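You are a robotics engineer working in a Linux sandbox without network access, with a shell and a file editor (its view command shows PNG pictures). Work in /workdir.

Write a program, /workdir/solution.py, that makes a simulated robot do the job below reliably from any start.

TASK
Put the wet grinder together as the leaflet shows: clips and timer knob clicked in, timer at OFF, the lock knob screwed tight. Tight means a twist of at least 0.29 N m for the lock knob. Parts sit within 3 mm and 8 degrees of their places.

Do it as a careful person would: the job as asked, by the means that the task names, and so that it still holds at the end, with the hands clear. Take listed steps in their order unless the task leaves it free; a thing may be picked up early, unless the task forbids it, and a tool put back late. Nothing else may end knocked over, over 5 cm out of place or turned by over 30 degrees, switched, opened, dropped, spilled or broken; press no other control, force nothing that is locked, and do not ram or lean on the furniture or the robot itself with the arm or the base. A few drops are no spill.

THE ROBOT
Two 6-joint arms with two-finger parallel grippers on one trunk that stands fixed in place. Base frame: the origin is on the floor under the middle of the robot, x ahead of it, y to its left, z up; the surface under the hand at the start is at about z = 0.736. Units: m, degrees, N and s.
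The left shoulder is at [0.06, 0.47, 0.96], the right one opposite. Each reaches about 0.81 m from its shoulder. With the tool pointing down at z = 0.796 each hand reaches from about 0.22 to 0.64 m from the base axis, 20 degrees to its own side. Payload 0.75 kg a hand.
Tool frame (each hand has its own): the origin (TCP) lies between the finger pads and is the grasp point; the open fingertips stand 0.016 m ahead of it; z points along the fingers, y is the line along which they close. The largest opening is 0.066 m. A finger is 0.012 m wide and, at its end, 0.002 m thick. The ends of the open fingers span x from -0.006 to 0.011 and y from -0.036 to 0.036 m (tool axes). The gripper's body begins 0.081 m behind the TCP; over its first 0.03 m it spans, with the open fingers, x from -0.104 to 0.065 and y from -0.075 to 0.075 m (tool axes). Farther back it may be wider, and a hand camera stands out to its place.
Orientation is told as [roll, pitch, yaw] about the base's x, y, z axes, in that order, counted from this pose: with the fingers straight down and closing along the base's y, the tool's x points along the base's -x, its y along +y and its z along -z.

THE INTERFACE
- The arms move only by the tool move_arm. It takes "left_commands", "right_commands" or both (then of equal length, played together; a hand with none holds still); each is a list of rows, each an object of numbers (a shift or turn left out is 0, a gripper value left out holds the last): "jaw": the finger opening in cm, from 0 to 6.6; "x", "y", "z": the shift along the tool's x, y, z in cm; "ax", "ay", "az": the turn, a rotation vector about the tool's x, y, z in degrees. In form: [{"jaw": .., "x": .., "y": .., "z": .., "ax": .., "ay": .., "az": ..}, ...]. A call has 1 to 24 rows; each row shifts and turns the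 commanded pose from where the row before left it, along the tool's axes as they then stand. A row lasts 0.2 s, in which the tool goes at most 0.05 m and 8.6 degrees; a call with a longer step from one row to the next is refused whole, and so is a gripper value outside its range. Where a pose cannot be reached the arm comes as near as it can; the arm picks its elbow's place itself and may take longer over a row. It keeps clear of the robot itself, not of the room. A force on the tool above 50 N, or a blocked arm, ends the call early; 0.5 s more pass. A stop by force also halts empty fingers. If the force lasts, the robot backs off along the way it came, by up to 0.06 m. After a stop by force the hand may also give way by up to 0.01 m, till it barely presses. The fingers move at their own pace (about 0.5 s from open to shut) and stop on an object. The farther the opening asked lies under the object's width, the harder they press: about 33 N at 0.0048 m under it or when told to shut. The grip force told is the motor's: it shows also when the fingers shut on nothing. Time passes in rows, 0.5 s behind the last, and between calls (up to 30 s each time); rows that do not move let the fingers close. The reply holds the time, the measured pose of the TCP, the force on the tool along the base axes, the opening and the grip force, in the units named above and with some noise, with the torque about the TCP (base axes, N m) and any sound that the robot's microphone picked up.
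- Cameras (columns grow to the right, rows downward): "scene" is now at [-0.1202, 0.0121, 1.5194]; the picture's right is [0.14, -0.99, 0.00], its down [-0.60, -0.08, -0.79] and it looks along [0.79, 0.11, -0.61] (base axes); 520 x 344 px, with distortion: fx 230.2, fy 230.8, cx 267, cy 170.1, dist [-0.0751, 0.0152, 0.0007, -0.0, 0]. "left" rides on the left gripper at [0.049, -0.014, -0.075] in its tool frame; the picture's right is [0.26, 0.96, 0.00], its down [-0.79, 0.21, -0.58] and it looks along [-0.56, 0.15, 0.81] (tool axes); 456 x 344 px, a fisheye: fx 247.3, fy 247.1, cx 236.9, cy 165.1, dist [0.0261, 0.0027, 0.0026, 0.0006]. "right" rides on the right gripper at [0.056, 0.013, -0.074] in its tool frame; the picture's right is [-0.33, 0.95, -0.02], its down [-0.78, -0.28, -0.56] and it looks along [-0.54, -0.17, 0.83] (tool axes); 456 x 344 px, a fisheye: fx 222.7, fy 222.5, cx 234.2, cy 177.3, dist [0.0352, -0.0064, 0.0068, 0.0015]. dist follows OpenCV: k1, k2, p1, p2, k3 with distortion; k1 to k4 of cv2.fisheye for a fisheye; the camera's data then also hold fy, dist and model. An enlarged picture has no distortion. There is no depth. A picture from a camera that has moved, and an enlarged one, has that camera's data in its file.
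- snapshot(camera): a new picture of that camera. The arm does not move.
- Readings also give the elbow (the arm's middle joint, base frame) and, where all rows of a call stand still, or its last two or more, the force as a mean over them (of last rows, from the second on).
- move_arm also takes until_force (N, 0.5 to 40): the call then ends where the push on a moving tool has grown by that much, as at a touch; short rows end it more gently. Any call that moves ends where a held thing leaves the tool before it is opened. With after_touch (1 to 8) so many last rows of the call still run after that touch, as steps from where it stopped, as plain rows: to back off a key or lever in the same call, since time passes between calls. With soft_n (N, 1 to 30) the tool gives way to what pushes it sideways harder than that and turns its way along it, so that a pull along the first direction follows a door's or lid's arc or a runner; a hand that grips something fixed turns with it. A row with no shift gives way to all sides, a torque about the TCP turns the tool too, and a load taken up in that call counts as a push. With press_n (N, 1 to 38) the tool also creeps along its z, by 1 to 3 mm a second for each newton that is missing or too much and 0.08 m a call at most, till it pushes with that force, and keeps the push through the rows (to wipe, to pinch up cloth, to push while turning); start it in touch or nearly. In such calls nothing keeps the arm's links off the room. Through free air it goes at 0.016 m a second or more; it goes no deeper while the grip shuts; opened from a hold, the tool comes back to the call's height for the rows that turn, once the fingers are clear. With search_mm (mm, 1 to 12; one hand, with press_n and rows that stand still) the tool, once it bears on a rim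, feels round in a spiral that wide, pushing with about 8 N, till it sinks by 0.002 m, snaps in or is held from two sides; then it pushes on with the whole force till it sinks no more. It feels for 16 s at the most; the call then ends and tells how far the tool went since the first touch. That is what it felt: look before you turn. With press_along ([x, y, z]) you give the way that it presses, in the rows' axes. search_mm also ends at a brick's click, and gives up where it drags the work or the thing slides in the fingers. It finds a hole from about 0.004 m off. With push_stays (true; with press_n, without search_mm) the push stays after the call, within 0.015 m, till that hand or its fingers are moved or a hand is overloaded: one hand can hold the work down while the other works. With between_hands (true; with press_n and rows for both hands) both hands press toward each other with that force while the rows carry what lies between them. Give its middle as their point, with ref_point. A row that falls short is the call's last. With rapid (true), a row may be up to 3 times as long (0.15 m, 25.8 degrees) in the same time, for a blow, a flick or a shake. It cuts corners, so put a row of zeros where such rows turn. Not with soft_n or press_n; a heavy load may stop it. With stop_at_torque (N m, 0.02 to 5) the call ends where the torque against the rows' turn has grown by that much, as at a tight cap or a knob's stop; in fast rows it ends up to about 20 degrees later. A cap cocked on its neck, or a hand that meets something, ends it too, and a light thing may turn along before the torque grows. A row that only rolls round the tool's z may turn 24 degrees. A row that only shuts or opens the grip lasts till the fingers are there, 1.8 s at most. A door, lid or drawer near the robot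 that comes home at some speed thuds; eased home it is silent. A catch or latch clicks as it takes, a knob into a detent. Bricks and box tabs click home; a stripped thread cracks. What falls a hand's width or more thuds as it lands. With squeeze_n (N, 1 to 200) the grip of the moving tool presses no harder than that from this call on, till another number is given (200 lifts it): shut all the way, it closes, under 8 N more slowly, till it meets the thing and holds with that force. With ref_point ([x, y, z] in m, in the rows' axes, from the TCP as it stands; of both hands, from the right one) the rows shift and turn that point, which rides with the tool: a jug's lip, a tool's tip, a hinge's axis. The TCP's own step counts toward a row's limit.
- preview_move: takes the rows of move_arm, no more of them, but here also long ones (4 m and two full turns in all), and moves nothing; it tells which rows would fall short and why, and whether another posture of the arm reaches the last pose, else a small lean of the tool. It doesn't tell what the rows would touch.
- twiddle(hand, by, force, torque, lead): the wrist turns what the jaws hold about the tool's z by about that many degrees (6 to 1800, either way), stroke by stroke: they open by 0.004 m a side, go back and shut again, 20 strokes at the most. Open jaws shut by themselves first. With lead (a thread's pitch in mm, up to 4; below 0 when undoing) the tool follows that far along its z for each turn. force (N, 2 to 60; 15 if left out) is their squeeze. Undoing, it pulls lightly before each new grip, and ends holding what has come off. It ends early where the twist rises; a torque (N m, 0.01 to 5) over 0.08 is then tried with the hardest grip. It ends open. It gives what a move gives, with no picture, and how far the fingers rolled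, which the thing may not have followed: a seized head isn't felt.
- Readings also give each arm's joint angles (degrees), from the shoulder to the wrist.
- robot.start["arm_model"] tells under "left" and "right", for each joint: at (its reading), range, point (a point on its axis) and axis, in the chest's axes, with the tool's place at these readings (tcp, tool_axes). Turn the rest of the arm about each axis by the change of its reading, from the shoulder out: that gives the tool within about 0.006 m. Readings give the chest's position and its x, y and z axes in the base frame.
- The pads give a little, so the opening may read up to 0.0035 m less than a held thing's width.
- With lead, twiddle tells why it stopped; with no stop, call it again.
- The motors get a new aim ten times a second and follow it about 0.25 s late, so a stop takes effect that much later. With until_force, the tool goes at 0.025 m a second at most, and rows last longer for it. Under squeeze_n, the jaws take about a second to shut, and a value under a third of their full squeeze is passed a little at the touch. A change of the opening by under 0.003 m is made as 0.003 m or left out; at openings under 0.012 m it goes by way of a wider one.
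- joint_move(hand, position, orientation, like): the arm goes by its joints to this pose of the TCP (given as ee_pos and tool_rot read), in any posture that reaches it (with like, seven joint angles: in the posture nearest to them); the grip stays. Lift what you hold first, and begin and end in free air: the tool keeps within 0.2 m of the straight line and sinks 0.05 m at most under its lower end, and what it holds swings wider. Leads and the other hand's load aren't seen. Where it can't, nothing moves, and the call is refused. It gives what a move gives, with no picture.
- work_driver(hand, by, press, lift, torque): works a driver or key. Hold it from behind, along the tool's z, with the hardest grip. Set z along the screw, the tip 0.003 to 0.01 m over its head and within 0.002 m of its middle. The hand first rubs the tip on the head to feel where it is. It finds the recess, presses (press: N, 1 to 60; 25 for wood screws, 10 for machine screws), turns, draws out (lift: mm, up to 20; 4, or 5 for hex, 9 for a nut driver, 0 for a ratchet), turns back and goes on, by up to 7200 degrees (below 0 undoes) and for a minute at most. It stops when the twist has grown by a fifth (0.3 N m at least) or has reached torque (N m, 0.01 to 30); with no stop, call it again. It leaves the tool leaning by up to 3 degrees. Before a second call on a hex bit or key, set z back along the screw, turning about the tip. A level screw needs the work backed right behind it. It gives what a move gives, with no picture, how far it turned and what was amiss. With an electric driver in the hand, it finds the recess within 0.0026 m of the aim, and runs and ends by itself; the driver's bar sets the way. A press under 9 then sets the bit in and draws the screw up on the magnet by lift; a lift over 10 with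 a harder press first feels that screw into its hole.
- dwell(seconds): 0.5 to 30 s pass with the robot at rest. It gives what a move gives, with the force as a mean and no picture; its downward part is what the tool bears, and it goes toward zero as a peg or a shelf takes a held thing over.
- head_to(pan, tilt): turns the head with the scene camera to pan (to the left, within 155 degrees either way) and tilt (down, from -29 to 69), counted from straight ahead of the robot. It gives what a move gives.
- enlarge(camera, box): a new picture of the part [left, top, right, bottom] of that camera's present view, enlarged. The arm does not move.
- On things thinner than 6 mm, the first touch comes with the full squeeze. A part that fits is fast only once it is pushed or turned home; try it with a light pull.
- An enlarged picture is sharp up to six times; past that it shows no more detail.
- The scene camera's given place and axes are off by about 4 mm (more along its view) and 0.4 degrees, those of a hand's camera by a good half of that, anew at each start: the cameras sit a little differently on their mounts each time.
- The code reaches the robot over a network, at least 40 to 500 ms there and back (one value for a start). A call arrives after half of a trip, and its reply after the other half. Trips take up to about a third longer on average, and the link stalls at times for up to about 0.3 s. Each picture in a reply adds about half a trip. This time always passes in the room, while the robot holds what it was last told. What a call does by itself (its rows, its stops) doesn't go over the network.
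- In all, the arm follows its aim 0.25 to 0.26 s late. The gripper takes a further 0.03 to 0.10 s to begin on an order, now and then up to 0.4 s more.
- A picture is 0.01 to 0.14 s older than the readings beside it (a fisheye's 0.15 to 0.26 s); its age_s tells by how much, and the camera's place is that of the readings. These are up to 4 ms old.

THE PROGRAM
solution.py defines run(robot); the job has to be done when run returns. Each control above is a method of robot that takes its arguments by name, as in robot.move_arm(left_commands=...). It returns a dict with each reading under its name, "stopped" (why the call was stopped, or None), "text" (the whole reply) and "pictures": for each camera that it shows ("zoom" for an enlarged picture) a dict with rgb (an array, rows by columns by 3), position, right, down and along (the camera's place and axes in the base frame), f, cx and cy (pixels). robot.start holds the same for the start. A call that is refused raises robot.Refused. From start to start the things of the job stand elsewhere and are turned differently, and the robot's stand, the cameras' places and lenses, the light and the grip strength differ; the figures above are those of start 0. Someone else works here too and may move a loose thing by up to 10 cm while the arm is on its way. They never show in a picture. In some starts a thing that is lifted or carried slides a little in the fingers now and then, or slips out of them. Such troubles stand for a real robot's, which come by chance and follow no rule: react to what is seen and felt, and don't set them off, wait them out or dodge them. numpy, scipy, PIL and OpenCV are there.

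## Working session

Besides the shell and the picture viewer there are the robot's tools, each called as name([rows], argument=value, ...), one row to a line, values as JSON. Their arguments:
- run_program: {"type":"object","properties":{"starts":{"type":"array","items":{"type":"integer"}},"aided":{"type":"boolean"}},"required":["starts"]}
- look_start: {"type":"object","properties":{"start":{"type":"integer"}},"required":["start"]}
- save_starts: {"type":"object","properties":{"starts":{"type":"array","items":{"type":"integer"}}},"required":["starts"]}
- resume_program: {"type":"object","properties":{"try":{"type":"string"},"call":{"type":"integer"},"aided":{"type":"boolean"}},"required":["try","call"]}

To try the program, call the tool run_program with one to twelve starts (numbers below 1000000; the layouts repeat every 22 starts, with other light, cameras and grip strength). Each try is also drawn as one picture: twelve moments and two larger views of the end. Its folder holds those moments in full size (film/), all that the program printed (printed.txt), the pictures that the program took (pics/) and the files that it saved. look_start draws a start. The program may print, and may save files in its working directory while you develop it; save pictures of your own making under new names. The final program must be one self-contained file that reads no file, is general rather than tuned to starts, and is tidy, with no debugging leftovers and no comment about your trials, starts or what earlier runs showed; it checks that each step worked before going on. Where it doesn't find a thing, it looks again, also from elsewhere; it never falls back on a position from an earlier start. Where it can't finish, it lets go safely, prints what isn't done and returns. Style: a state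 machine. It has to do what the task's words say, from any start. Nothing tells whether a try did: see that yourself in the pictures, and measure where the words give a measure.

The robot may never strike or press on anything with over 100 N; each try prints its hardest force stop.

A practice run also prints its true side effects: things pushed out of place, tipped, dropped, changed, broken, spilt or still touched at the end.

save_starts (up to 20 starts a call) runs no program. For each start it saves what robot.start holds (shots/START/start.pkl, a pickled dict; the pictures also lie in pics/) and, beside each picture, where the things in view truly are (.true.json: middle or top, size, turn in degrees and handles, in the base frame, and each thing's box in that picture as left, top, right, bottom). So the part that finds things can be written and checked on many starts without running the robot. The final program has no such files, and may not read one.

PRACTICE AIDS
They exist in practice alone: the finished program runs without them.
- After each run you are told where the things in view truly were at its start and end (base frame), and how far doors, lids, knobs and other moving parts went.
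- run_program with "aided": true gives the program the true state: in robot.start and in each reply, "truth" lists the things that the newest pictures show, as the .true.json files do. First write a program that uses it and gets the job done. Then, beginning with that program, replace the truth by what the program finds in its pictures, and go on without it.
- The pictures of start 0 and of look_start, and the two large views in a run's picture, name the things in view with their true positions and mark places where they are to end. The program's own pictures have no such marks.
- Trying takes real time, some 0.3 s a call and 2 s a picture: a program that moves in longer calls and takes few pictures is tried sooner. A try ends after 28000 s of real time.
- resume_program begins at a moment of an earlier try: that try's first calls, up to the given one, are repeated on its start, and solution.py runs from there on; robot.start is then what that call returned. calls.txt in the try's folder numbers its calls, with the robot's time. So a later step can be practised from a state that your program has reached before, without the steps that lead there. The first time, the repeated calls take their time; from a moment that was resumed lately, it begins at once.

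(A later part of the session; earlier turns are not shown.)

```bash
cd /workdir && cat src/60_planner*
```

```text
# ---------------------------------------------------------------- planning holds and ways

PICK_GAP, RELEASE_GAP = 14 * MM, 7 * MM  # how much wider than a part the fingers open
HOVER = 35 * MM
ANY = (-np.inf, np.inf)


def distances(points, obstacles, limit):
    low, high = (f(points.reshape(-1, 3), axis=0) for f in (np.min, np.max))
    near = [body for body in obstacles
            if np.linalg.norm(body.middle - np.clip(body.middle, low, high)) < 1.1 * body.shape.reach + limit]
    return np.min([np.full(points.shape[:-1], limit)] + [body.distance(points, limit) for body in near], axis=0)


def strain(arm, poses, mass, shoulder=ANY):
    """How awkward hand poses are for an arm whose shoulder should stay in a range; infinite where it does not reach them."""
    q = arm.joints(poses)
    _, _, elbow, roll, pitch, spin = np.moveaxis(np.abs(q) / DEG, -1, 0)
    cost = ((0.12 + mass) * (np.maximum(56 - elbow, 0) / 10) ** 2 + (np.maximum(44 - elbow, 0) / 8) ** 2
            + 0.2 * (roll / 70) ** 2 + 0.2 * (np.maximum(28 - pitch, 0) / 8) ** 2 + 0.25 * (spin / 140) ** 4)
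    cost = cost + np.minimum(0.6 * np.abs(q[..., 1] - np.clip(q[..., 1], *shoulder)) / DEG, 5)
    return np.where(leeway(q) > 1.5 * DEG, cost, np.inf)


def crowding(arm, T, opening, obstacles, most=5 * MM, every=1):
    """How tight it is around the hand in a pose; infinite where it does not fit."""
    points, need = (values[::every] for values in arm.cloud(min(opening, WIDEST)))
    room = (distances(apply(T, points), obstacles, 2 * most) / np.minimum(need, most)).min()
    for shaft in [apply(inverse(T), body.point(SHAFT)) for body in obstacles if body.name == "base"]:
        room = min(room, (arm.palm.shape.distance(shaft).min() - 3 * MM) / most)
    return 1.5 * (2 - room) ** 3 + 100 * max(0.7 - room, 0) ** 2 if room > -0.3 else np.inf


def stop_short(arm, T, opening, obstacles, slack, every=1):
    """The cost of the lack of room around a pose, and how far over it, up to a slack, the hand best stops."""
    best = (np.inf, 0.0)
    for height in np.arange(slack, -MM, -5 * MM):
        cost = crowding(arm, shifted(T, height * UP), opening, obstacles, every=every)
        best = min(best, (cost + 400 * height, height))
        if cost >= best[0]:
            break
    return best


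class Options:
    """The poses in which a hand can hold a part that stands somewhere, by hold and by like turn of the part.

    Each of the helps is a cost, a spin of the cradle and a motion that brings the hand where the arm reaches better.
    """
    slack = 0.0  # how much higher the hand may stay where room is short

    def __init__(self, arm, part, where, grips, widths, extra, rise, obstacles, helps=(), shoulder=ANY):
        self.arm, self.widths, self.obstacles = arm, widths, obstacles
        self.poses = (where @ part.sized(part.kind.alike))[None] @ grips[:, None]
        slant = self.poses[..., 2, 1]
        self.cost = np.where((self.poses[..., 2, 2] < 0.05) & (np.abs(slant) < 0.6), extra[:, None] + (slant / 0.3) ** 2, np.inf)
        fair = np.isfinite(self.cost)
        helps = [(0, 0, np.eye(4)), *helps]
        costs = [cost + sum(strain(arm, pose(z * UP) @ motion @ self.poses[fair], part.mass, shoulder) for z in (0, rise))
                 for cost, _, motion in helps]
        self.spins = np.zeros(fair.shape)
        self.spins[fair] = np.array([spin for _, spin, _ in helps])[np.argmin(costs, axis=0)]
        self.cost[fair] += np.min(costs, axis=0)
        self.crowding, self.checks = np.zeros(fair.shape), np.zeros(fair.shape, int)

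    def spin(self, hold):
        return self.spins[hold, self.cost[hold].argmin()]

    def best(self, hold=None):
        """The cost, the hold and the pose of the best option; the room is checked only as far as is needed."""
        while True:
            h = self.cost.min(1).argmin() if hold is None else hold
            index = h, self.cost[h].argmin()
            if self.checks[index] == 2 or np.isinf(self.cost[index]):
                return self.cost[index], h, self.poses[index]
            every = 1 if self.checks[index] else 11
            cost = stop_short(self.arm, self.poses[index], self.widths[h], self.obstacles, self.slack, every)[0]
            self.cost[index] += cost - self.crowding[index]
            self.crowding[index], self.checks[index] = cost, self.checks[index] + 1

    def favour(self, other, weight):
        """Prefers, for each hold, the poses in which the wrist stands as in the other's best."""
        best = other.poses[range(len(other.cost)), other.cost.argmin(1)]
        self.cost += weight * ((self.arm.joints(self.poses) - self.arm.joints(best[:, None]))[..., [3, 5]] ** 2).sum(-1)

    def shun(self, hands):
        """Makes the poses dearer in which the hand is turned as in one of these."""
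        for hand in hands:
            self.cost += (self.poses[..., :3, :3] * hand[:3, :3]).sum((-1, -2)) > 1 + 2 * np.cos(20 * DEG)

    def by_hold(self):
        return np.array([self.best(h)[0] for h in range(len(self.cost))])


class Plan:
    """Which arm takes a part in which hold, where it sets it down on the way, and how far the cradle is spun for it."""

    def __init__(self, cost, arm, part, hold, hand, stopover=None, spin=0.0):
        self.cost, self.arm, self.part, self.stopover, self.spin = cost, arm, part, stopover, spin
        self.width = part.kind.holds[hold].width * part.scale
        self.seat, self.hand, self.grip = part.seat, hand, inverse(part.world) @ hand

    def over(self, height):
        """The hand's pose at a height over its hold on the part as that now stands."""
        return self.arm.above(self.part.world @ self.grip, height)


class Planner:
    def __init__(self, scene):
        self.scene = scene
        self.uneven = []  # places on the boards where nothing should be set down
        self.failed = []  # plans that did not get hold of their part
        self.fouling = {}  # by arm and kind: how near the hand comes to the part itself in each hold

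    def rise(self, part):
        """How high over its seat a part is free to move sideways."""
        bottom = apply(part.seat.world, part.cloud())[:, 2].min()
        rim = self.scene.drum.point(self.scene.drum.shape.top * UP)[2] if "cradle" in (part.name, part.kind.on) else 0
        return max(part.entry, rim - bottom) + 10 * MM

    def options(self, arm, part, where, gap, rise, extra, helps=(), shoulder=ANY):
        grips = self.grips(part, part.kind.holds)
        widths = [hold.width * part.scale + gap for hold in part.kind.holds]
        if (arm, part.kind) not in self.fouling:
            self.fouling[arm, part.kind] = np.array([crowding(arm, part.world @ T, width - gap + PICK_GAP, [part], 2.5 * MM)
                                                     for T, width in zip(grips, widths)])
        return Options(arm, part, where, grips, widths, extra + self.fouling[arm, part.kind], rise,
                       self.scene.obstacles(part), helps, shoulder)

    @staticmethod
    def shoulder_ranges(arm, part, point):
        """The shoulder's angles for taking a part at a point and for setting it down. It may not lift a stone far out."""
        if part.name != "stone":
            return ANY, ANY
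        angle = np.clip(arm.joints(tool_pose(point, heading_of(point - arm.root[:3, 3]), 22 * DEG))[1], 28 * DEG, 47 * DEG)
        return (-np.inf, angle), (angle, np.inf)

    @staticmethod
    def grips(part, holds):
        grips = part.sized([hold.T for hold in holds])
        grips[:, :3, 3] += (part.scale - 1) * grips[:, :3, :3] @ FINGERTIP
        return grips

    def spins(self, part):
        angles = np.arange(-180, 180, 15) * DEG if part.kind.on == "cradle" else []
        return [(1 + 0.5 * abs(angle), angle, about(self.scene.base.at, rot_z(angle))) for angle in angles]

    def plan(self, part):
        """The easiest way to bring a part to its seat."""
        arms, own = self.scene.arms, np.array([hold.cost for hold in part.kind.holds])
        take, seat, lower, plans = {}, {}, {}, []
        for arm in arms:
            higher, lower[arm] = self.shoulder_ranges(arm, part, part.at)
            take[arm] = self.options(arm, part, part.world, PICK_GAP, HOVER, 0 * own, [(3, 0, arm.leaning(part.at, 12 * DEG))], higher)
            take[arm].shun([plan.hand for plan in self.failed if plan.arm is arm and plan.part is part])
            options = self.options(arm, part, part.seat.world, RELEASE_GAP, part.entry + 7 * MM, own, self.spins(part), lower[arm])
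            options.slack = part.kind.slack
            seat[arm] = options.by_hold()
            take[arm].favour(options, 0.4 * (part.mass > HEAVY))
            costs = take[arm].by_hold() + seat[arm]
            h = costs.argmin()
            plans.append(Plan(costs[h], arm, part, *take[arm].best(h)[1:], spin=options.spin(h)))
        best, detour = min(plans, key=lambda plan: plan.cost), 5.0
        if best.cost > detour + min(costs.min() for costs in seat.values()):
            legs = []
            for extra, where in self.stopovers(part):
                down = [self.options(arm, part, where, RELEASE_GAP, HOVER, take[arm].cost.min(1) + extra + detour, (), lower[arm])
                        for arm in arms if np.isfinite(take[arm].cost).any()]
                up = [self.options(arm, part, where, PICK_GAP, HOVER, seat[arm], (), self.shoulder_ranges(arm, part, where[:3, 3])[0])
                      for arm in arms if np.isfinite(seat[arm]).any()]
                legs += [(a.cost.min() + b.cost.min(), a, b, where) for a in down for b in up
                         if a.cost.min() + b.cost.min() < best.cost]
            for bound, down, up, where in sorted(legs, key=lambda leg: leg[0]):
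                if bound > best.cost - 0.5:
                    break
                if down.cost.min() + up.best()[0] < best.cost and down.best()[0] + up.best()[0] < best.cost:
                    best = Plan(down.best()[0] + up.best()[0], down.arm, part, *take[down.arm].best(down.best()[1])[1:], where)
        return best

    def stopovers(self, part):
        """Free places on the boards, the base and the fitted cover where a part can lie for a new hold, with a cost."""
        scene, base = self.scene, self.scene.base
        radius = np.linalg.norm(part.shape.half[:2])
        top = base.shape.solids[0].corners
        middle, half = (top.max(0) + top.min(0)) / 2, np.ptp(top, axis=0) / 2 - radius - 6 * MM
        rim = [middle + half * (x, y, 0) for s in (-1, 1) for t in np.linspace(-0.85, 0.85, 7) for x, y in ((s, t), (t, s))]
        rim += list(0.06 * Round.spokes(1, 0.7))
        spots = scene.ground(np.vstack([base.point(rim), GRID[::8, ::8].reshape(-1, 3)]), part)
        around = scene.ground(spots[:, None] + (radius + 4 * MM) * Round.spokes(1, 0.7), part)
        free = distances(spots + 8 * MM * UP, scene.known(part, base), 0.1) > radius + 8 * MM
        free &= (np.ptp(around[..., 2], axis=1) < MM) & (spots[:, 2] > scene.table.at[2] + MM)
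        for point in self.uneven + [base.at, scene.drum.at]:
            free &= np.linalg.norm((spots - point)[:, :2], axis=1) > radius + 0.07
        free |= (around[..., 2] > base.point(0.17 * UP)[2]).all(1)
        far = np.max([np.linalg.norm((spots - arm.root[:3, 3])[:, :2], axis=1) for arm in scene.arms], axis=0)
        on_base = np.arange(len(spots)) < len(rim)
        chosen = np.flatnonzero(free)[np.argsort((far - on_base)[free])][:(free & on_base).sum() + 16]
        rest = part.kind.rests[1 if part.name == "clip" else 0]
        return [(1.0 * (on_base[k] and part.name == "stone"), part.resting(spots[k], rot_z(yaw * DEG) @ rest))
                for k in chosen for yaw in np.arange(0, part.kind.period(rest), 20)]

    def settings(self, arm, where, rise, extra=0.0):
        """The options for setting down the held part as it now lies in the hand."""
        return Options(arm, arm.held, where, arm.hand.seen_from(arm.held)[None], [arm.width + RELEASE_GAP], np.array([extra]),
                       rise, self.scene.obstacles(arm.held), (), (arm.q[1], np.inf) if arm.spent else ANY)

    def placing(self, arm, where, rise):
        """The best pose of the hand for setting down the held part at a place, if there is one."""
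        options = self.settings(arm, where, rise)
        options.slack = arm.held.kind.slack
        cost, _, T = options.best()
        return T if cost < np.inf else None

    def resting_place(self, arm):
        """The free place where the held part is most easily set down, if there is one."""
        places = [(self.settings(arm, where, HOVER, extra), where) for extra, where in self.stopovers(arm.held)]
        best = (np.inf, None)
        for options, where in sorted(places, key=lambda place: place[0].cost.min()):
            if options.cost.min() < best[0] and options.best()[0] < best[0]:
                best = (options.best()[0], where)
        return best[1]

    def pressing(self, part, busy):
        """The plan for pressing on a part with the shut fingertips."""
        presses, plans = CLIP_PRESSES if part.name == "clip" else KNOB_PRESSES, []
        for arm in self.scene.arms:
            extra = np.array([press.cost for press in presses]) + 0.5 * (arm is not busy)
            helps = [(0.4 * cost, spin, motion) for cost, spin, motion in self.spins(part)]
            options = Options(arm, part, part.world, self.grips(part, presses), 0 * extra, extra, 10 * MM,
                              self.scene.obstacles(part), helps)
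            cost, h, T = options.best()
            plans.append(Plan(cost, arm, part, 0, T, spin=options.spin(h)))
        return self.cheapest(plans, f"no hand can press the {part.name}")

    @staticmethod
    def cheapest(plans, complaint):
        best = min(plans, key=lambda plan: plan.cost)
        if np.isinf(best.cost):
            raise Trouble(complaint)
        return best

    # drawing the base nearer

    def base_shift(self, worth):
        """The straight shift that brings the base nearest to the arms, clear of all else, if it gains enough reach."""
        scene, base = self.scene, self.scene.base
        foot = base.shape.solids[1]
        outline = foot.surface(0.02)
        outline = outline[(outline[:, 2] < 2 * MM) & (foot.distance(outline + 0.02 * UP) > -MM)]
        outline = base.point(np.vstack([outline + z * UP for z in (-0.04, 0.005, 0.015, 0.04)]))
        shifts = np.array([(x, y, 0) for x in np.arange(0, -0.2, -0.005) for y in np.arange(-0.08, 0.081, 0.005)])
        length, moved = np.linalg.norm(shifts, axis=1), outline + shifts[:, None]
        overhang = (np.polyval(scene.front, moved[..., 1]) - moved[..., 0]).max(1)
        left, right = (np.linalg.norm((base.at + shifts - arm.root[:3, 3])[:, :2], axis=1) for arm in scene.arms)
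        cost = (np.maximum(right, 0.53) + 1.5 * np.maximum(right, 0.6) + 0.4 * np.maximum(left, 0.53)
                + np.maximum(left, 0.6) + 3 * np.maximum(left, 0.62) + 0.1 * length + 1.2 * np.maximum(overhang, 0))
        free = (overhang < 40 * MM) & (moved[..., 0].min(1) > 0.21) & (cost < cost[length.argmin()] - worth) & (length > 12 * MM)
        needs = [(other, other.distance(outline, (3 if other in scene.boards else 8) * MM).min() - MM)
                 for other in scene.boards + scene.known(base)]
        for shift in shifts[free][np.argsort(cost[free])]:
            if all(other.distance(outline + share * shift, 8 * MM).min() > need
                   for share in np.linspace(1, 0, 12) for other, need in needs):
                return shift
        return None

    def pulling(self, shift, busy):
        """The plan for taking the base by its shaft so as to shift it, if an arm reaches."""
        base, plans = self.scene.base, []
        for arm in self.scene.arms:
            own = np.array([hold.cost for hold in base.kind.holds]) + 0.3 * (arm is not busy)
            options = self.options(arm, base, base.world, 2 * PICK_GAP, HOVER, own)
            options.cost += 4 * (1 - (options.poses[..., :3, 1] @ unit(shift)) ** 2)
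            options.cost += 2 * (arm.joints(options.poses)[..., 5] / (100 * DEG)) ** 4
            cost, h, T = options.best()
            plans += [Plan(cost, arm, base, h, T)] * int(cost < np.inf)
        return min(plans, key=lambda plan: plan.cost, default=None)

    @staticmethod
    def towing(arm, step):
        """Postures that draw the fingertips along a step.

        The hand swings round them, so that waist and wrist do the work and shoulder and elbow stand still.
        """
        T, shoulder, postures = arm.hand.world, arm.shoulder.at * FLAT, []
        tip, wrist = apply(T, np.array([FINGERTIP, -WRIST * UP])) * FLAT
        reach, hand = np.linalg.norm(wrist - shoulder), np.linalg.norm(wrist - tip)
        side = np.sign(np.cross(shoulder - tip, wrist - tip)[2])
        for share in eased(int(np.linalg.norm(step) / (4 * MM)) + 3):
            inward = shoulder - tip - share * step
            cos = (inward @ inward + hand ** 2 - reach ** 2) / (2 * np.linalg.norm(inward) * hand)
            turn = heading_of(inward) + side * np.arccos(np.clip(cos, -1, 1)) - heading_of(wrist - tip)
            q = arm.joints(shifted(about(tip, rot_z(turn)) @ T, share * step))
            if not -0.35 < cos < 1 or leeway(q) < 0:
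                break
            postures.append(np.r_[q[0], arm.q[1:3], q[3:]])
        return np.array(postures)

    # turning things on the shaft

    @staticmethod
    def arc(arm, T, hub, angle):
        """How a hand that holds something as in T best turns it about the vertical: a cost, where it starts, how far it gets."""
        step = np.copysign(5 * DEG, angle)
        ring = np.array([about(hub, rot_z(k * step)) for k in range(144)]) @ T
        costs = strain(arm, ring, 0)
        costs[1:][np.abs(np.diff(arm.joints(ring), axis=0)).max(1) > 15 * DEG] = np.inf
        for count in range(min(int(angle / step) + 1, 60), 0, -1):
            worst = np.lib.stride_tricks.sliding_window_view(costs, count + 1).max(1)
            if worst.min() < 0.75:
                return worst.min(), ring[worst.argmin()], step * min(angle / step, count)
        return np.inf, T, 0.0

    def stroke(self, part, angle, busy):
        """The plan for taking a part that sits on the shaft so as to turn it by as much of an angle as can be."""
        plans = []
        for arm in self.scene.arms:
            options = self.options(arm, part, part.world, PICK_GAP, 0, np.array([hold.cost for hold in part.kind.holds]))
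            for h in np.unique(options.poses[:, 0, 2, 0].round(1), return_index=True)[1]:
                cost, T, spin = self.arc(arm, options.poses[h, 0], part.at, angle)
                cost += part.kind.holds[h].cost + 0.5 * (arm is not busy) + 2 * abs(angle) / max(abs(spin), DEG)
                cost += crowding(arm, T, options.widths[h], self.scene.obstacles()) + strain(arm, shifted(T, HOVER * UP), 0)
                plans.append(Plan(cost, arm, part, h, T, spin=spin))
        return self.cheapest(plans, f"no hand can turn the {part.name}")

    # ways through free air

    @staticmethod
    def ladder(arm, q, ceiling):
        """Postures that raise the hand step by step, drawing it in where the arm does not reach."""
        rungs, T = [q], arm.pose_at(q)
        while T[2, 3] < ceiling:
            T = arm.above(T, 15 * MM)
            for _ in range(12):
                q = arm.joints(T)
                if q[4] >= min(18 * DEG, rungs[0][4]) and abs(q[3] - rungs[-1][3]) < 15 * DEG:
                    break
                T = pose(T[:3, 3], arm.pose_at(np.r_[q[:3], rungs[-1][3:]])[:3, :3])
            if leeway(q) < -2 * DEG:
                break
            rungs.append(q)
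        return np.array(rungs)

    @staticmethod
    def paced(corners, pace):
        """Postures, one for each row, along a line of postures."""
        corners = np.vstack([np.linspace(a, b, int(np.abs(b - a).max() / 0.1) + 2)[:-1]
                             for a, b in zip(corners, corners[1:])] + [corners[-1:]])
        poses = [forward(q)[0] for q in corners]
        steps = np.array([difference(b, a) for a, b in zip(poses, poses[1:])])
        rows = np.max([np.linalg.norm(steps[:, :3], axis=1) / 0.042, np.linalg.norm(steps[:, 3:], axis=1) / (7.8 * DEG),
                       np.abs(np.diff(corners, axis=0)).max(1) / (14 * DEG)], axis=0) / pace
        way = np.r_[0, np.cumsum(rows + 1e-6)]
        peak = (corners[:, 1] + corners[:, 2] / 2).argmin()
        stations = np.union1d(eased(int(way[-1]) + 3) * way[-1], [way[peak]] * int(0.01 < way[peak] < way[-1] - 0.01))
        return np.array([np.interp(stations, way, joint) for joint in corners.T]).T

    def route(self, arm, goal):
        """Postures that lead the hand, with what it holds, over everything to a pose."""
        points, obstacles = arm.cloud(WIDEST if arm.held is None else arm.width)[0][::3], self.scene.obstacles(arm.held)
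        if arm.held:
            points = np.vstack([points, apply(arm.held.seen_from(arm.hand), arm.held.cloud())])
        if leeway(arm.joints(goal)) < -2 * DEG:
            raise Trouble(f"the {arm.side} arm does not reach that far")
        ladders = [self.ladder(arm, q, self.scene.table.at[2] + 0.36) for q in (arm.q, arm.joints(goal))]
        heights = [np.array([arm.pose_at(q)[2, 3] for q in ladder]) for ladder in ladders]
        best = (-np.inf, 0, 0)
        for level in np.arange(min(h[0] for h in heights), max(h[-1] for h in heights) + 0.02, 0.02):
            i, j = (min((h < level).sum(), len(h) - 1) for h in heights)
            corners = self.crossing(arm, ladders[0][i], ladders[1][j])
            way = np.vstack([np.linspace(a, b, int(np.abs((b - a) * [3, 3, 2, 1, 1, 0.5]).max() / 0.1) + 2)
                             for a, b in zip(corners, corners[1:])])
            room = min(distances(apply(arm.pose_at(self.levelled(arm, q, goal)), points), obstacles, 20 * MM).min() for q in way)
            best = max(best, (room - 0.01 * level, i, j))
            if room >= min((16 + 3 * arm.load) * MM, 0.1 * np.abs(corners[-1] - corners[0]).max() - 2 * MM, 19 * MM):
                break
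        _, i, j = best
        corners = np.vstack([ladders[0][:i], self.crossing(arm, ladders[0][i], ladders[1][j]), ladders[1][:j][::-1]])
        return np.array([self.levelled(arm, q, goal) for q in self.paced(corners, 0.55 if arm.load > LIGHT else 1.0)])

    @staticmethod
    def crossing(arm, a, b):
        """The corners of the way between two postures.

        Where it is stretched, an arm with a weighty load first goes up in shoulder and elbow, then down in both.
        """
        if arm.load < LIGHT or min(a[2], b[2]) > arm.stretched:
            return np.array([a, b])
        foot = a + (b - a) * np.clip((a[2] - arm.stretched) / (a[2] - b[2] + 1e-9), 0, 1)
        start, end = (foot, b) if b[2] < a[2] else (a, foot)
        top = (end if b[2] < a[2] else start).copy()
        top[1:3] = np.minimum(start, end)[1:3] - 0.6 * DEG * (not arm.spent)
        top[4] += ((end if b[2] < a[2] else start) - top).sum()
        return np.array([a, start, top, end, b])

    @staticmethod
    def levelled(arm, q, goal):
        """The posture with the wrist set so that the hand leans as much as at its goal and a heavy load stays level."""
        if arm.load < HEAVY:
            return q
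        T = arm.pose_at(q)
        upright = rotation(np.cross(T[:3, :3] @ goal[2, :3], UP))
        return np.r_[q[:3], arm.joints(about(apply(T, -WRIST * UP), upright) @ T)[3:]]
```

```bash
cd /workdir && cat src/50_scene*
```

```text
# ---------------------------------------------------------------- finding things

CELL = 4 * MM
GRID = np.stack(np.meshgrid(np.arange(0.18, 0.92, CELL), np.arange(-0.64, 0.64, CELL), 0.0, indexing="ij"), -1)[:, :, 0]
CUBE = np.array([(x, y, z) for x in (-1, 1) for y in (-1, 1) for z in (-1, 1)])


class Palette:
    """Sorts colours by their log ratios of red and of blue to green."""
    NAMES = ("wood", "table", "grey", "yellow", "red", "blue", "green")

    def __init__(self):
        self.centres = np.array([(0.23, -0.45), (-0.16, -0.16), (0.03, -0.08), (0.27, -1.15), (0.85, -0.25),
                                 (-0.42, 0.38), (-0.46, -0.55)])
        self.widths = np.array([(0.07, 0.1), (0.06, 0.08), (0.06, 0.08), (0.1, 0.3), (0.25, 0.3), (0.2, 0.2), (0.15, 0.15)])
        self.wood_light = 165.0

    def classify(self, rgb):
        tone = np.log(rgb + 5)
        hue = tone[..., [0, 2]] - tone[..., 1:2]
        odds = np.exp(-0.5 * (((hue[..., None, :] - self.centres) / self.widths) ** 2).sum(-1)) / self.widths.prod(1)
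        return hue, odds / (odds.sum(-1, keepdims=True) + 1e-9)

    def adapt(self, rgb):
        """Takes on the light and the colour cast of a picture of the table."""
        rgb = rgb[rgb.max(-1) > 70]
        for _ in range(3):
            hue, shares = self.classify(rgb)
            for k in range(3):
                self.centres[k] = np.average(hue, axis=0, weights=shares[:, k] + 1e-9)
        self.wood_light = np.average(rgb.max(-1), weights=shares[:, 0] + 1e-9)

    def share(self, colour, rgb):
        shares = self.classify(rgb)[1]
        low, high = {"dark": (-1, 0.55), "grey": (0.2, 1.1), "white": (0.62, 9)}.get(colour, (None, None))
        if low is None:
            return shares[..., self.NAMES.index(colour)]
        light = rgb.max(-1) / self.wood_light
        return shares[..., 2] * np.clip(0.5 + 4 * np.minimum(light - low, high - light), 0, 1)


class Eye:
    """A camera that takes whole and enlarged pictures."""

    def __init__(self, robot, name, camera):
        self.robot, self.name, self.camera = robot, name, camera
        self.lens = View(robot.start["pictures"][name], camera)
        self.palette = Palette()

    def whole(self):
        return View(self.robot.snapshot(camera=self.name)["pictures"][self.name], self.camera)

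    def zoom(self, points):
        uv = self.lens.project(points)
        low = np.clip(uv.min(0), 0, self.lens.size - 30)
        high = np.clip(uv.max(0), low + 30, self.lens.size)
        reply = self.robot.enlarge(camera=self.name, box=np.r_[low, high].tolist())
        return View(reply["pictures"]["zoom"], self.camera)

    def close_up(self, point, radius):
        return self.zoom(point + radius * (CUBE * [1, 1, 0]) @ self.camera.world[:3, :3].T)


class Scene:
    """Where the table, the boards and the parts are."""

    def __init__(self, robot, belief, arms):
        self.robot, self.belief, self.arms = robot, belief, arms
        self.parts = [Part(kind) for kind in catalogue() for _ in range(max(1, len(kind.seats)))]
        self.base, self.drum, self.cradle = (self.named(name)[0] for name in ("base", "drum", "cradle"))
        self.table = Body(Shape(box(100, 1200, -900, 900, -200, 0, drawn=False)))
        belief.put(self.table, None, pose((0, 0, 0.74)), spread((0, 0, 8), 0))
        self.deck = Body(DECK)
        self.boards = []
        self.sides = {arm: self.table.at + (0.57, arm.sign * 0.29, 0) for arm in arms}
        self.front = None  # the table's near edge, as a line that gives x for y
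        self.palette = Palette()
        self.head = Eye(robot, "scene", Frame())
        self.eyes = {arm: Eye(robot, arm.side, arm.camera) for arm in arms}

    def named(self, name):
        return [part for part in self.parts if part.name == name]

    def known(self, *without):
        return [part for part in self.parts if part.found and part not in without]

    def screens(self):
        """All that can stand in the way of a look."""
        return self.known() + [body for arm in self.arms for body in arm.fingers]

    def obstacles(self, *without):
        return self.known(*without) + self.boards + [self.table, self.deck]

    def supports(self, part):
        """What the part can lie on, from the table up, each with its height."""
        tops = [(self.table, 0)] + [(board, BOARD) for board in self.boards]
        tops += [(body, TOPS[body.name]) for body in self.known(part) if body.name in TOPS]
        return sorted(((body, body.point(top * MM * UP)[2]) for body, top in tops), key=lambda support: support[1])

    def ground(self, points, part=None, brink=3 * MM):
        """The points let down onto what is under them, or onto a board whose edge is nearer than the brink."""
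        points = np.array(points, float)
        for body, height in self.supports(part):
            margin = brink if body in self.boards else 3 * MM
            points[body.distance(points * FLAT + (height - 4 * MM) * UP, margin + MM) < margin, 2] = height
        return points

    def grounded(self, part, T, eye):
        """A pose moved along the line of sight onto the highest support that is then under it."""
        middle, bottom = apply(T, part.shape.middle), apply(T, part.cloud())[:, 2].min()
        for _, height in self.supports(part)[::-1]:
            shift = (middle - eye) * (height - bottom) / (middle - eye)[2]
            if abs(self.ground([middle + shift], part, min(part.shape.half[:2].min(), 0.02))[0, 2] - height) < MM:
                break
        return shifted(T, shift)

    # the table and the boards

    def overview(self):
        return self.head.zoom(GRID[[0, -1]][:, [0, 160, -1]].reshape(-1, 3) + (self.table.at[2] + 0.02) * UP)

    def survey(self):
        self.robot.head_to(pan=0, tilt=47)
        told = camera_pose(self.robot.snapshot(camera="scene")["pictures"]["scene"])
        self.belief.put(self.head.camera, None, told, spread(5, 0.4))
        wide = self.overview()
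        self.palette.adapt(sample(wide.rgb, wide.project(self.ground(GRID[30:140, 40:-40]))))
        self.map_table(wide)
        self.search(self.head, wide, self.parts)
        self.map_table(wide)

    def map_table(self, view):
        level = GRID + self.table.at[2] * UP
        rgb = sample(view.rgb, view.project(level))
        green = self.palette.share("table", rgb) > 0.5
        green &= rgb[..., 1] > 0.62 * np.median(rgb[green, 1])
        green = cv2.morphologyEx(green.astype(np.uint8), cv2.MORPH_OPEN, np.ones((2, 7)))
        self.table_area = cv2.fillConvexPoly(0 * green, cv2.convexHull(cv2.findNonZero(green)), 1) > 0
        y, x = GRID[0, 60:-60, 1], GRID[self.table_area.argmax(0)[60:-60], 0, 0]
        self.front = np.polyfit(y, x, 1)

        wood = self.palette.share("wood", sample(view.rgb, view.project(level + BOARD * MM * UP))) > 0.5
        wood[wood] = view.unhidden(level[wood] + BOARD * MM * UP, [self.base] * self.base.found)
        wood = cv2.morphologyEx((wood & self.table_area).astype(np.uint8), cv2.MORPH_OPEN, np.ones((3, 3)))
        _, patches = cv2.connectedComponents(wood)
        wood &= np.bincount(patches.ravel())[patches] > 24
        self.boards = []
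        for side in (-1, 1):
            cells = GRID[(wood > 0) & (side * (GRID[..., 1] - self.corridor(wood)) > 0)]
            if len(cells) > 300:
                corners = cv2.boxPoints(cv2.minAreaRect(np.float32(cells[:, :2] / MM)))
                shape = Shape(Block([(x, y, z) for x, y in corners for z in (-100, BOARD)], drawn=False))
                self.boards.append(Body(shape, parent=self.table))

    @staticmethod
    def corridor(wood):
        """The y that parts the wood into a left and a right board."""
        y, split = GRID[wood > 0, 1], 0.0
        for _ in range(5):
            if y.min() < split < y.max():
                split = (np.percentile(y[y < split], 90) + np.percentile(y[y > split], 10)) / 2
        return split

    # parts

    def unexplained(self, part, view):
        """The ground's cells, and those in front of which is something unknown and not much larger than the part."""
        ground = self.ground(GRID, part) + 3 * MM * UP
        rgb = sample(view.rgb, view.project(ground))
        strange = self.palette.share("wood", rgb) + self.palette.share("table", rgb) < 0.7
        strange[strange] = view.unhidden(ground[strange], self.screens())
        low = ground[..., 2] < self.table.at[2] + 0.015
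        if part.shape.reach < 0.12:
            large = cv2.blur(np.float32(strange & low), (20, 20)) > 0.85
            strange &= cv2.dilate(np.uint8(large), np.ones((23, 23))) == 0
        return ground, strange & self.table_area & (part.handled | low)

    def candidates(self, part, view):
        """Spots of the ground, best first, over which a patch has the part's colour and size."""
        ground, strange = self.unexplained(part, view)
        share = self.palette.share(part.kind.colour, sample(view.rgb, view.project(ground))) * strange
        width = np.sqrt(part.shape.half[0] * part.shape.half[1]) / CELL
        patch = cv2.GaussianBlur(share, (0, 0), 0.6 * width) - 0.8 * cv2.GaussianBlur(share, (0, 0), 1.5 * width)
        peaks = (patch == cv2.dilate(patch, np.ones((5, 5)))) & (patch > max(0.03, 0.2 * patch.max()))
        spots = ground[peaks][np.argsort(-patch[peaks])[:5]] - 3 * MM * UP
        sight = view.camera.at - spots
        return spots + sight * [1, 1, 0] / sight[:, 2:] * min(part.shape.half.min(), BASE_TOP * MM)

    def guesses(self, part, view, spot):
        """Poses near a spot, best first, in which the part's outline meets edges."""
        pixel, reach, scored = view.pixel_size(spot), part.shape.reach, []
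        blur = float(np.clip(round(0.03 * reach / pixel), 1, 5))
        for rest in part.kind.rests:
            for yaw in np.arange(0, part.kind.period(rest), 6 if reach > 0.08 else 12):
                part.T = part.resting(spot, rot_z(yaw * DEG) @ rest)
                _, uv, normals = view.outline(part, self.known(), 2 * blur + 1)
                if len(uv) > 10:
                    shift, score = view.best_shift(uv, normals, int((8 * MM + 0.4 * reach) / pixel), blur)
                    moved = view.project(part.middle + np.diag([MM, MM, 0]))
                    by = np.linalg.solve((moved[:2] - moved[2]).T / MM, shift)
                    scored.append((score, shifted(part.T, np.r_[by, 0])))
        best = []
        for score, T in sorted(scored, key=lambda entry: -entry[0]):
            if all(np.linalg.norm(difference(T, other)[3:]) > 40 * DEG for other in best):
                best.append(T)
        return [self.grounded(part, T, view.camera.at) for T in best[:3]]

    def try_pose(self, part, view, T):
        """Fits the part from a pose on the ground; gives how well edges and colour bear it out."""
        radius = part.shape.half[:2].min() * 0.8 if part.last_seen and part.shape.reach < 0.08 else 6 * MM
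        around = self.ground(apply(T, part.shape.middle) + radius * CUBE, part)[:, 2]
        rise = 6 if np.ptp(around) > MM else 1.5 if part.name == "stone" else 0.4
        tilt = 10 if np.ptp(around) > MM and part.last_seen else 0.3
        self.belief.put(part, self.table, inverse(self.table.T) @ T, spread((20, 20, rise), (tilt, tilt, 15)))
        match, = self.belief.fit([(view, part)], self.screens(), (9, 6, 4, 3, 2)[2 * (part.shape.reach < 0.08):])
        fitting = min(self.tinted(part, view), self.apart(part, view)) / 0.4
        if part is self.base and not self.stub_shows(view):
            fitting = min(fitting, 0.6)
        refuted = sum(np.linalg.norm(point - part.at) < 6 * MM for point in part.last_seen)
        inside = any(other.distance(part.middle[None], MM)[0] < -2 * MM for other in self.known(part))
        return match.score * match.count / (match.count + 4) * min(1.0, fitting) * 0.85 ** refuted * (not inside)

    def tinted(self, part, view, *also):
        """The share of the part that shows in its colour."""
        rgb = view.colours(part, self.screens())
        return sum(self.palette.share(colour, rgb).sum() for colour in (part.kind.colour, *also)) / (len(rgb) + 1)

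    def stub_shows(self, view):
        """Whether the base has its dark timer stub where its pose would put it."""
        inner, outer = (np.median(sample(view.rgb, view.project(self.base.point(MM * (STUB + r * Round.spokes(1, 0.3))))))
                        for r in (4.5, 11))
        return inner < 0.7 * outer

    def apart(self, part, view):
        """The share of the ground around a part that shows bare, as it does not around a picture of the part."""
        ring = self.ground(part.middle + (part.shape.reach + 4 * MM) * Round.spokes(1, 0.15), part)
        ring = ring[view.unhidden(ring + MM * UP, self.screens() + [part])]
        rgb = sample(view.rgb, view.project(ring))
        bare = self.palette.share("wood", rgb) + self.palette.share("table", rgb)
        return np.maximum(bare, ring[:, 2] > self.table.at[2] + 0.02).sum() / (len(ring) + 0.1)

    def trial(self, part, view, T):
        """The score and the pose that a fit from a pose would give."""
        memory = self.belief.remember()
        result = self.try_pose(part, view, T), view, part.world
        self.belief.recall(memory)
        return result

    @staticmethod
    def rivals(part, view, T):
        """Turned or shifted poses that are easily mistaken for a given one."""
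        angles = [a for a in (-12, 12, 90, 180, 270) if abs(a) < part.kind.period(np.eye(3))]
        pivots = [apply(T, part.shape.middle), T[:3, 3]][:1 + (np.linalg.norm(part.shape.middle[:2]) > MM)]
        aside = 0.1 * part.shape.reach * unit((T[:3, 3] - view.camera.at) * FLAT)
        return [about(pivot, rot_z(a * DEG)) @ T for pivot in pivots for a in angles] + [shifted(T, s * aside) for s in (-1, 1)]

    def search(self, eye, wide, wanted):
        """Looks for those of the wanted parts that are missing."""
        ground = self.ground(GRID[self.table_area][::3])
        self.palette = eye.palette = Palette()
        self.palette.adapt(sample(wide.rgb, wide.project(ground[wide.shows(wide.project(ground))])))
        views = []
        for part in sorted((p for p in wanted if not p.found), key=lambda p: -p.shape.reach):
            near = part.seat and any(np.linalg.norm((point - part.seat.at)[:2]) < 0.03 for point in part.last_seen)
            part.found = bool(near and self.in_seat(part, eye) or self.on_ground(part, eye, wide, views))

    def on_ground(self, part, eye, wide, views):
        """Whether a missing part shows lying somewhere. The close-ups that this takes are added to the views."""
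        best, reach = (0, None, None), part.shape.reach
        for spot in self.candidates(part, wide):
            middle = spot + part.shape.half[2] * UP
            radius = max(1.15 * reach, reach + 0.02, 0.15 * np.linalg.norm(middle - eye.camera.at))
            view = next((v for v, r in views if r < 1.4 * radius
                         and v.shows(v.project(middle), 1.1 * reach / v.pixel_size(middle))), None)
            if view is None:
                view = eye.close_up(middle, radius)
                views.append((view, radius))
            part.parent, part.scale = None, self.belief.scale
            best = max([best] + [self.trial(part, view, T) for T in self.guesses(part, view, spot)], key=first)
            if best[0] > 0.55:
                break
        before = 0.25
        while best[0] > before + 0.03:
            before, view, T = best
            best = max([best] + [self.trial(part, view, rival) for rival in self.rivals(part, view, T)], key=first)
        score, view, T = best
        if score > 0.44:
            self.try_pose(part, view, self.grounded(part, T, view.camera.at))
            self.read_mark(part, view)
        return score > 0.44

    def in_seat(self, part, eye):
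        """Whether a missing part shows in its seat."""
        memory = self.belief.remember()
        self.belief.put(part, part.seat.parent, part.seat.T, spread((2, 2, 3), 3))
        if eye.lens.shows(eye.lens.project(part.middle)):
            view = eye.close_up(part.middle, part.shape.reach + 0.04)
            match = self.belief.observe(view, [part], self.screens(), []).get(part)
            if match and match.score > 0.4 and self.tinted(part, view) > 0.4:
                return True
        self.belief.recall(memory)
        return False

    def hiding_places(self, part):
        """Where the hands should look for a part that the head does not see."""
        top = self.base.point(BASE_TOP * MM * UP)
        places = list(part.last_seen)
        for arm, side in self.sides.items():
            places += [top + (x, arm.sign * 0.06, 0) for x in (0.06, -0.06)] + [side + (x, 0, 0) for x in (0.15, -0.1)]
        return self.ground(places)

    def read_mark(self, part, view):
        """Turns the timer knob round if its white mark shows on the other half of its fin."""
        if part.name == "timer knob":
            points = part.point(np.array([(s * x, y, 24.6) for s in (1, -1) for y in (-1.5, 0, 1.5) for x in range(5, 12)]) * MM)
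            if view.unhidden(points, self.screens()).all() and unit(part.local(view.camera.at))[2] > 0.4:
                ahead, behind = sample(view.rgb, view.project(points))[:, 1].reshape(2, 3, -1).mean(2).max(1)
                if behind > 1.3 * ahead:
                    part.T = part.T @ pose(R=rot_z(np.pi))

    # looking from a hand

    def calibrate_camera(self, arm):
        """Finds how the camera sits on its hand from where it shows the fingers."""
        view = self.eyes[arm].lens
        start = self.belief.sweep(view, arm.fingers, arm.fingers)
        self.belief.fit([(view, finger) for finger in arm.fingers], arm.fingers, (6, 4, 3, 2, 1.5), start)

    def look(self, arm, lead=(), view=None):
        """Updates the belief from a picture of a hand's camera; gives the parts that are not where they were expected."""
        view, self.palette = view or self.eyes[arm].whole(), self.eyes[arm].palette
        groups = [[part for part in lead if (part is arm.held) == held] for held in (False, True)]
        amiss = self.amiss(view, self.belief.observe(view, self.known(), self.screens(), groups))
        for part in set(lead) - set(amiss):
            self.read_mark(part, view)
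        return amiss

    def inspect(self, arm, part, *beside):
        """Looks at a part that may have been nudged or lie tilted; tells whether it is there."""
        view, memory, results = self.eyes[arm].whole(), self.belief.remember(), []
        for handicap, doubt in ((0, spread((1, 1, 0.2), (0.2, 0.2, 2))), (0.15, spread((5, 5, 3), (12, 12, 8)))):
            self.belief.recall(memory)
            self.belief.loosen(part, doubt)
            there = (self.base if part.done else part) not in self.look(arm, [part, *beside], view)
            score = Match(view, part, self.screens(), 1).score - handicap
            results.append((there and (score > 0.35 or not handicap), score, self.belief.remember()))
            if part.done or score > 0.6:
                break
        there, _, memory = max(results, key=lambda result: result[:2])
        self.belief.recall(memory)
        return there

    def amiss(self, view, matches):
        built = {part: match.count * (match.score - SEEN) for part, match in matches.items() if part.done and part.name != "stone"}
        amiss = [self.base] * int(sum(built.values()) < -8 or built.get(self.cradle, 0) < -25)
        colourless = [part for part in self.named("clip") if part in matches and self.tinted(part, view, "wood") < 0.45]
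        return amiss + [part for part, match in matches.items() if not part.done and (match.score < SEEN or part in colourless)]

    def check_base(self):
        """Looks whether the base has moved, and finds it again if it has."""
        view = self.head.close_up(self.base.middle, 0.3)
        built, memory, fits = [part for part in self.parts if part.done], self.belief.remember(), []
        for shift, turn in ((0.5, 0.3), (15, 4), (45, 10)):
            self.belief.recall(memory)
            self.belief.loosen(self.base, spread((shift, shift, 0), (0, 0, turn)))
            matches = self.belief.observe(view, built, self.screens(), [])
            fits.append((sum(match.count * match.score for match in matches.values()) - shift, self.belief.remember()))
            if self.base in matches and matches[self.base].score > 0.7:
                break
        self.belief.recall(max(fits, key=first)[1])
        if self.cradle in matches:
            self.check_cradle(view)

    def check_cradle(self, view):
        """Finds how far the cradle is turned on the shaft."""
        cradle, screens = self.cradle, self.screens() + [arm.palm for arm in self.arms]
        start, fits = cradle.T, [(0.25, cradle.T)]
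        for angle in range(-90, 90, 3):
            cradle.T = start @ pose(R=rot_z(angle * DEG))
            _, uv, normals = view.outline(cradle, screens)
            fits.append((view.agreement(uv, normals, 1).sum() / (len(uv) + 20) + 0.05 * (angle == 0), cradle.T))
        cradle.T = max(fits, key=first)[1]
        self.belief.loosen(cradle, spread(0, (0, 0, 3 * (cradle.T is not start))))
```

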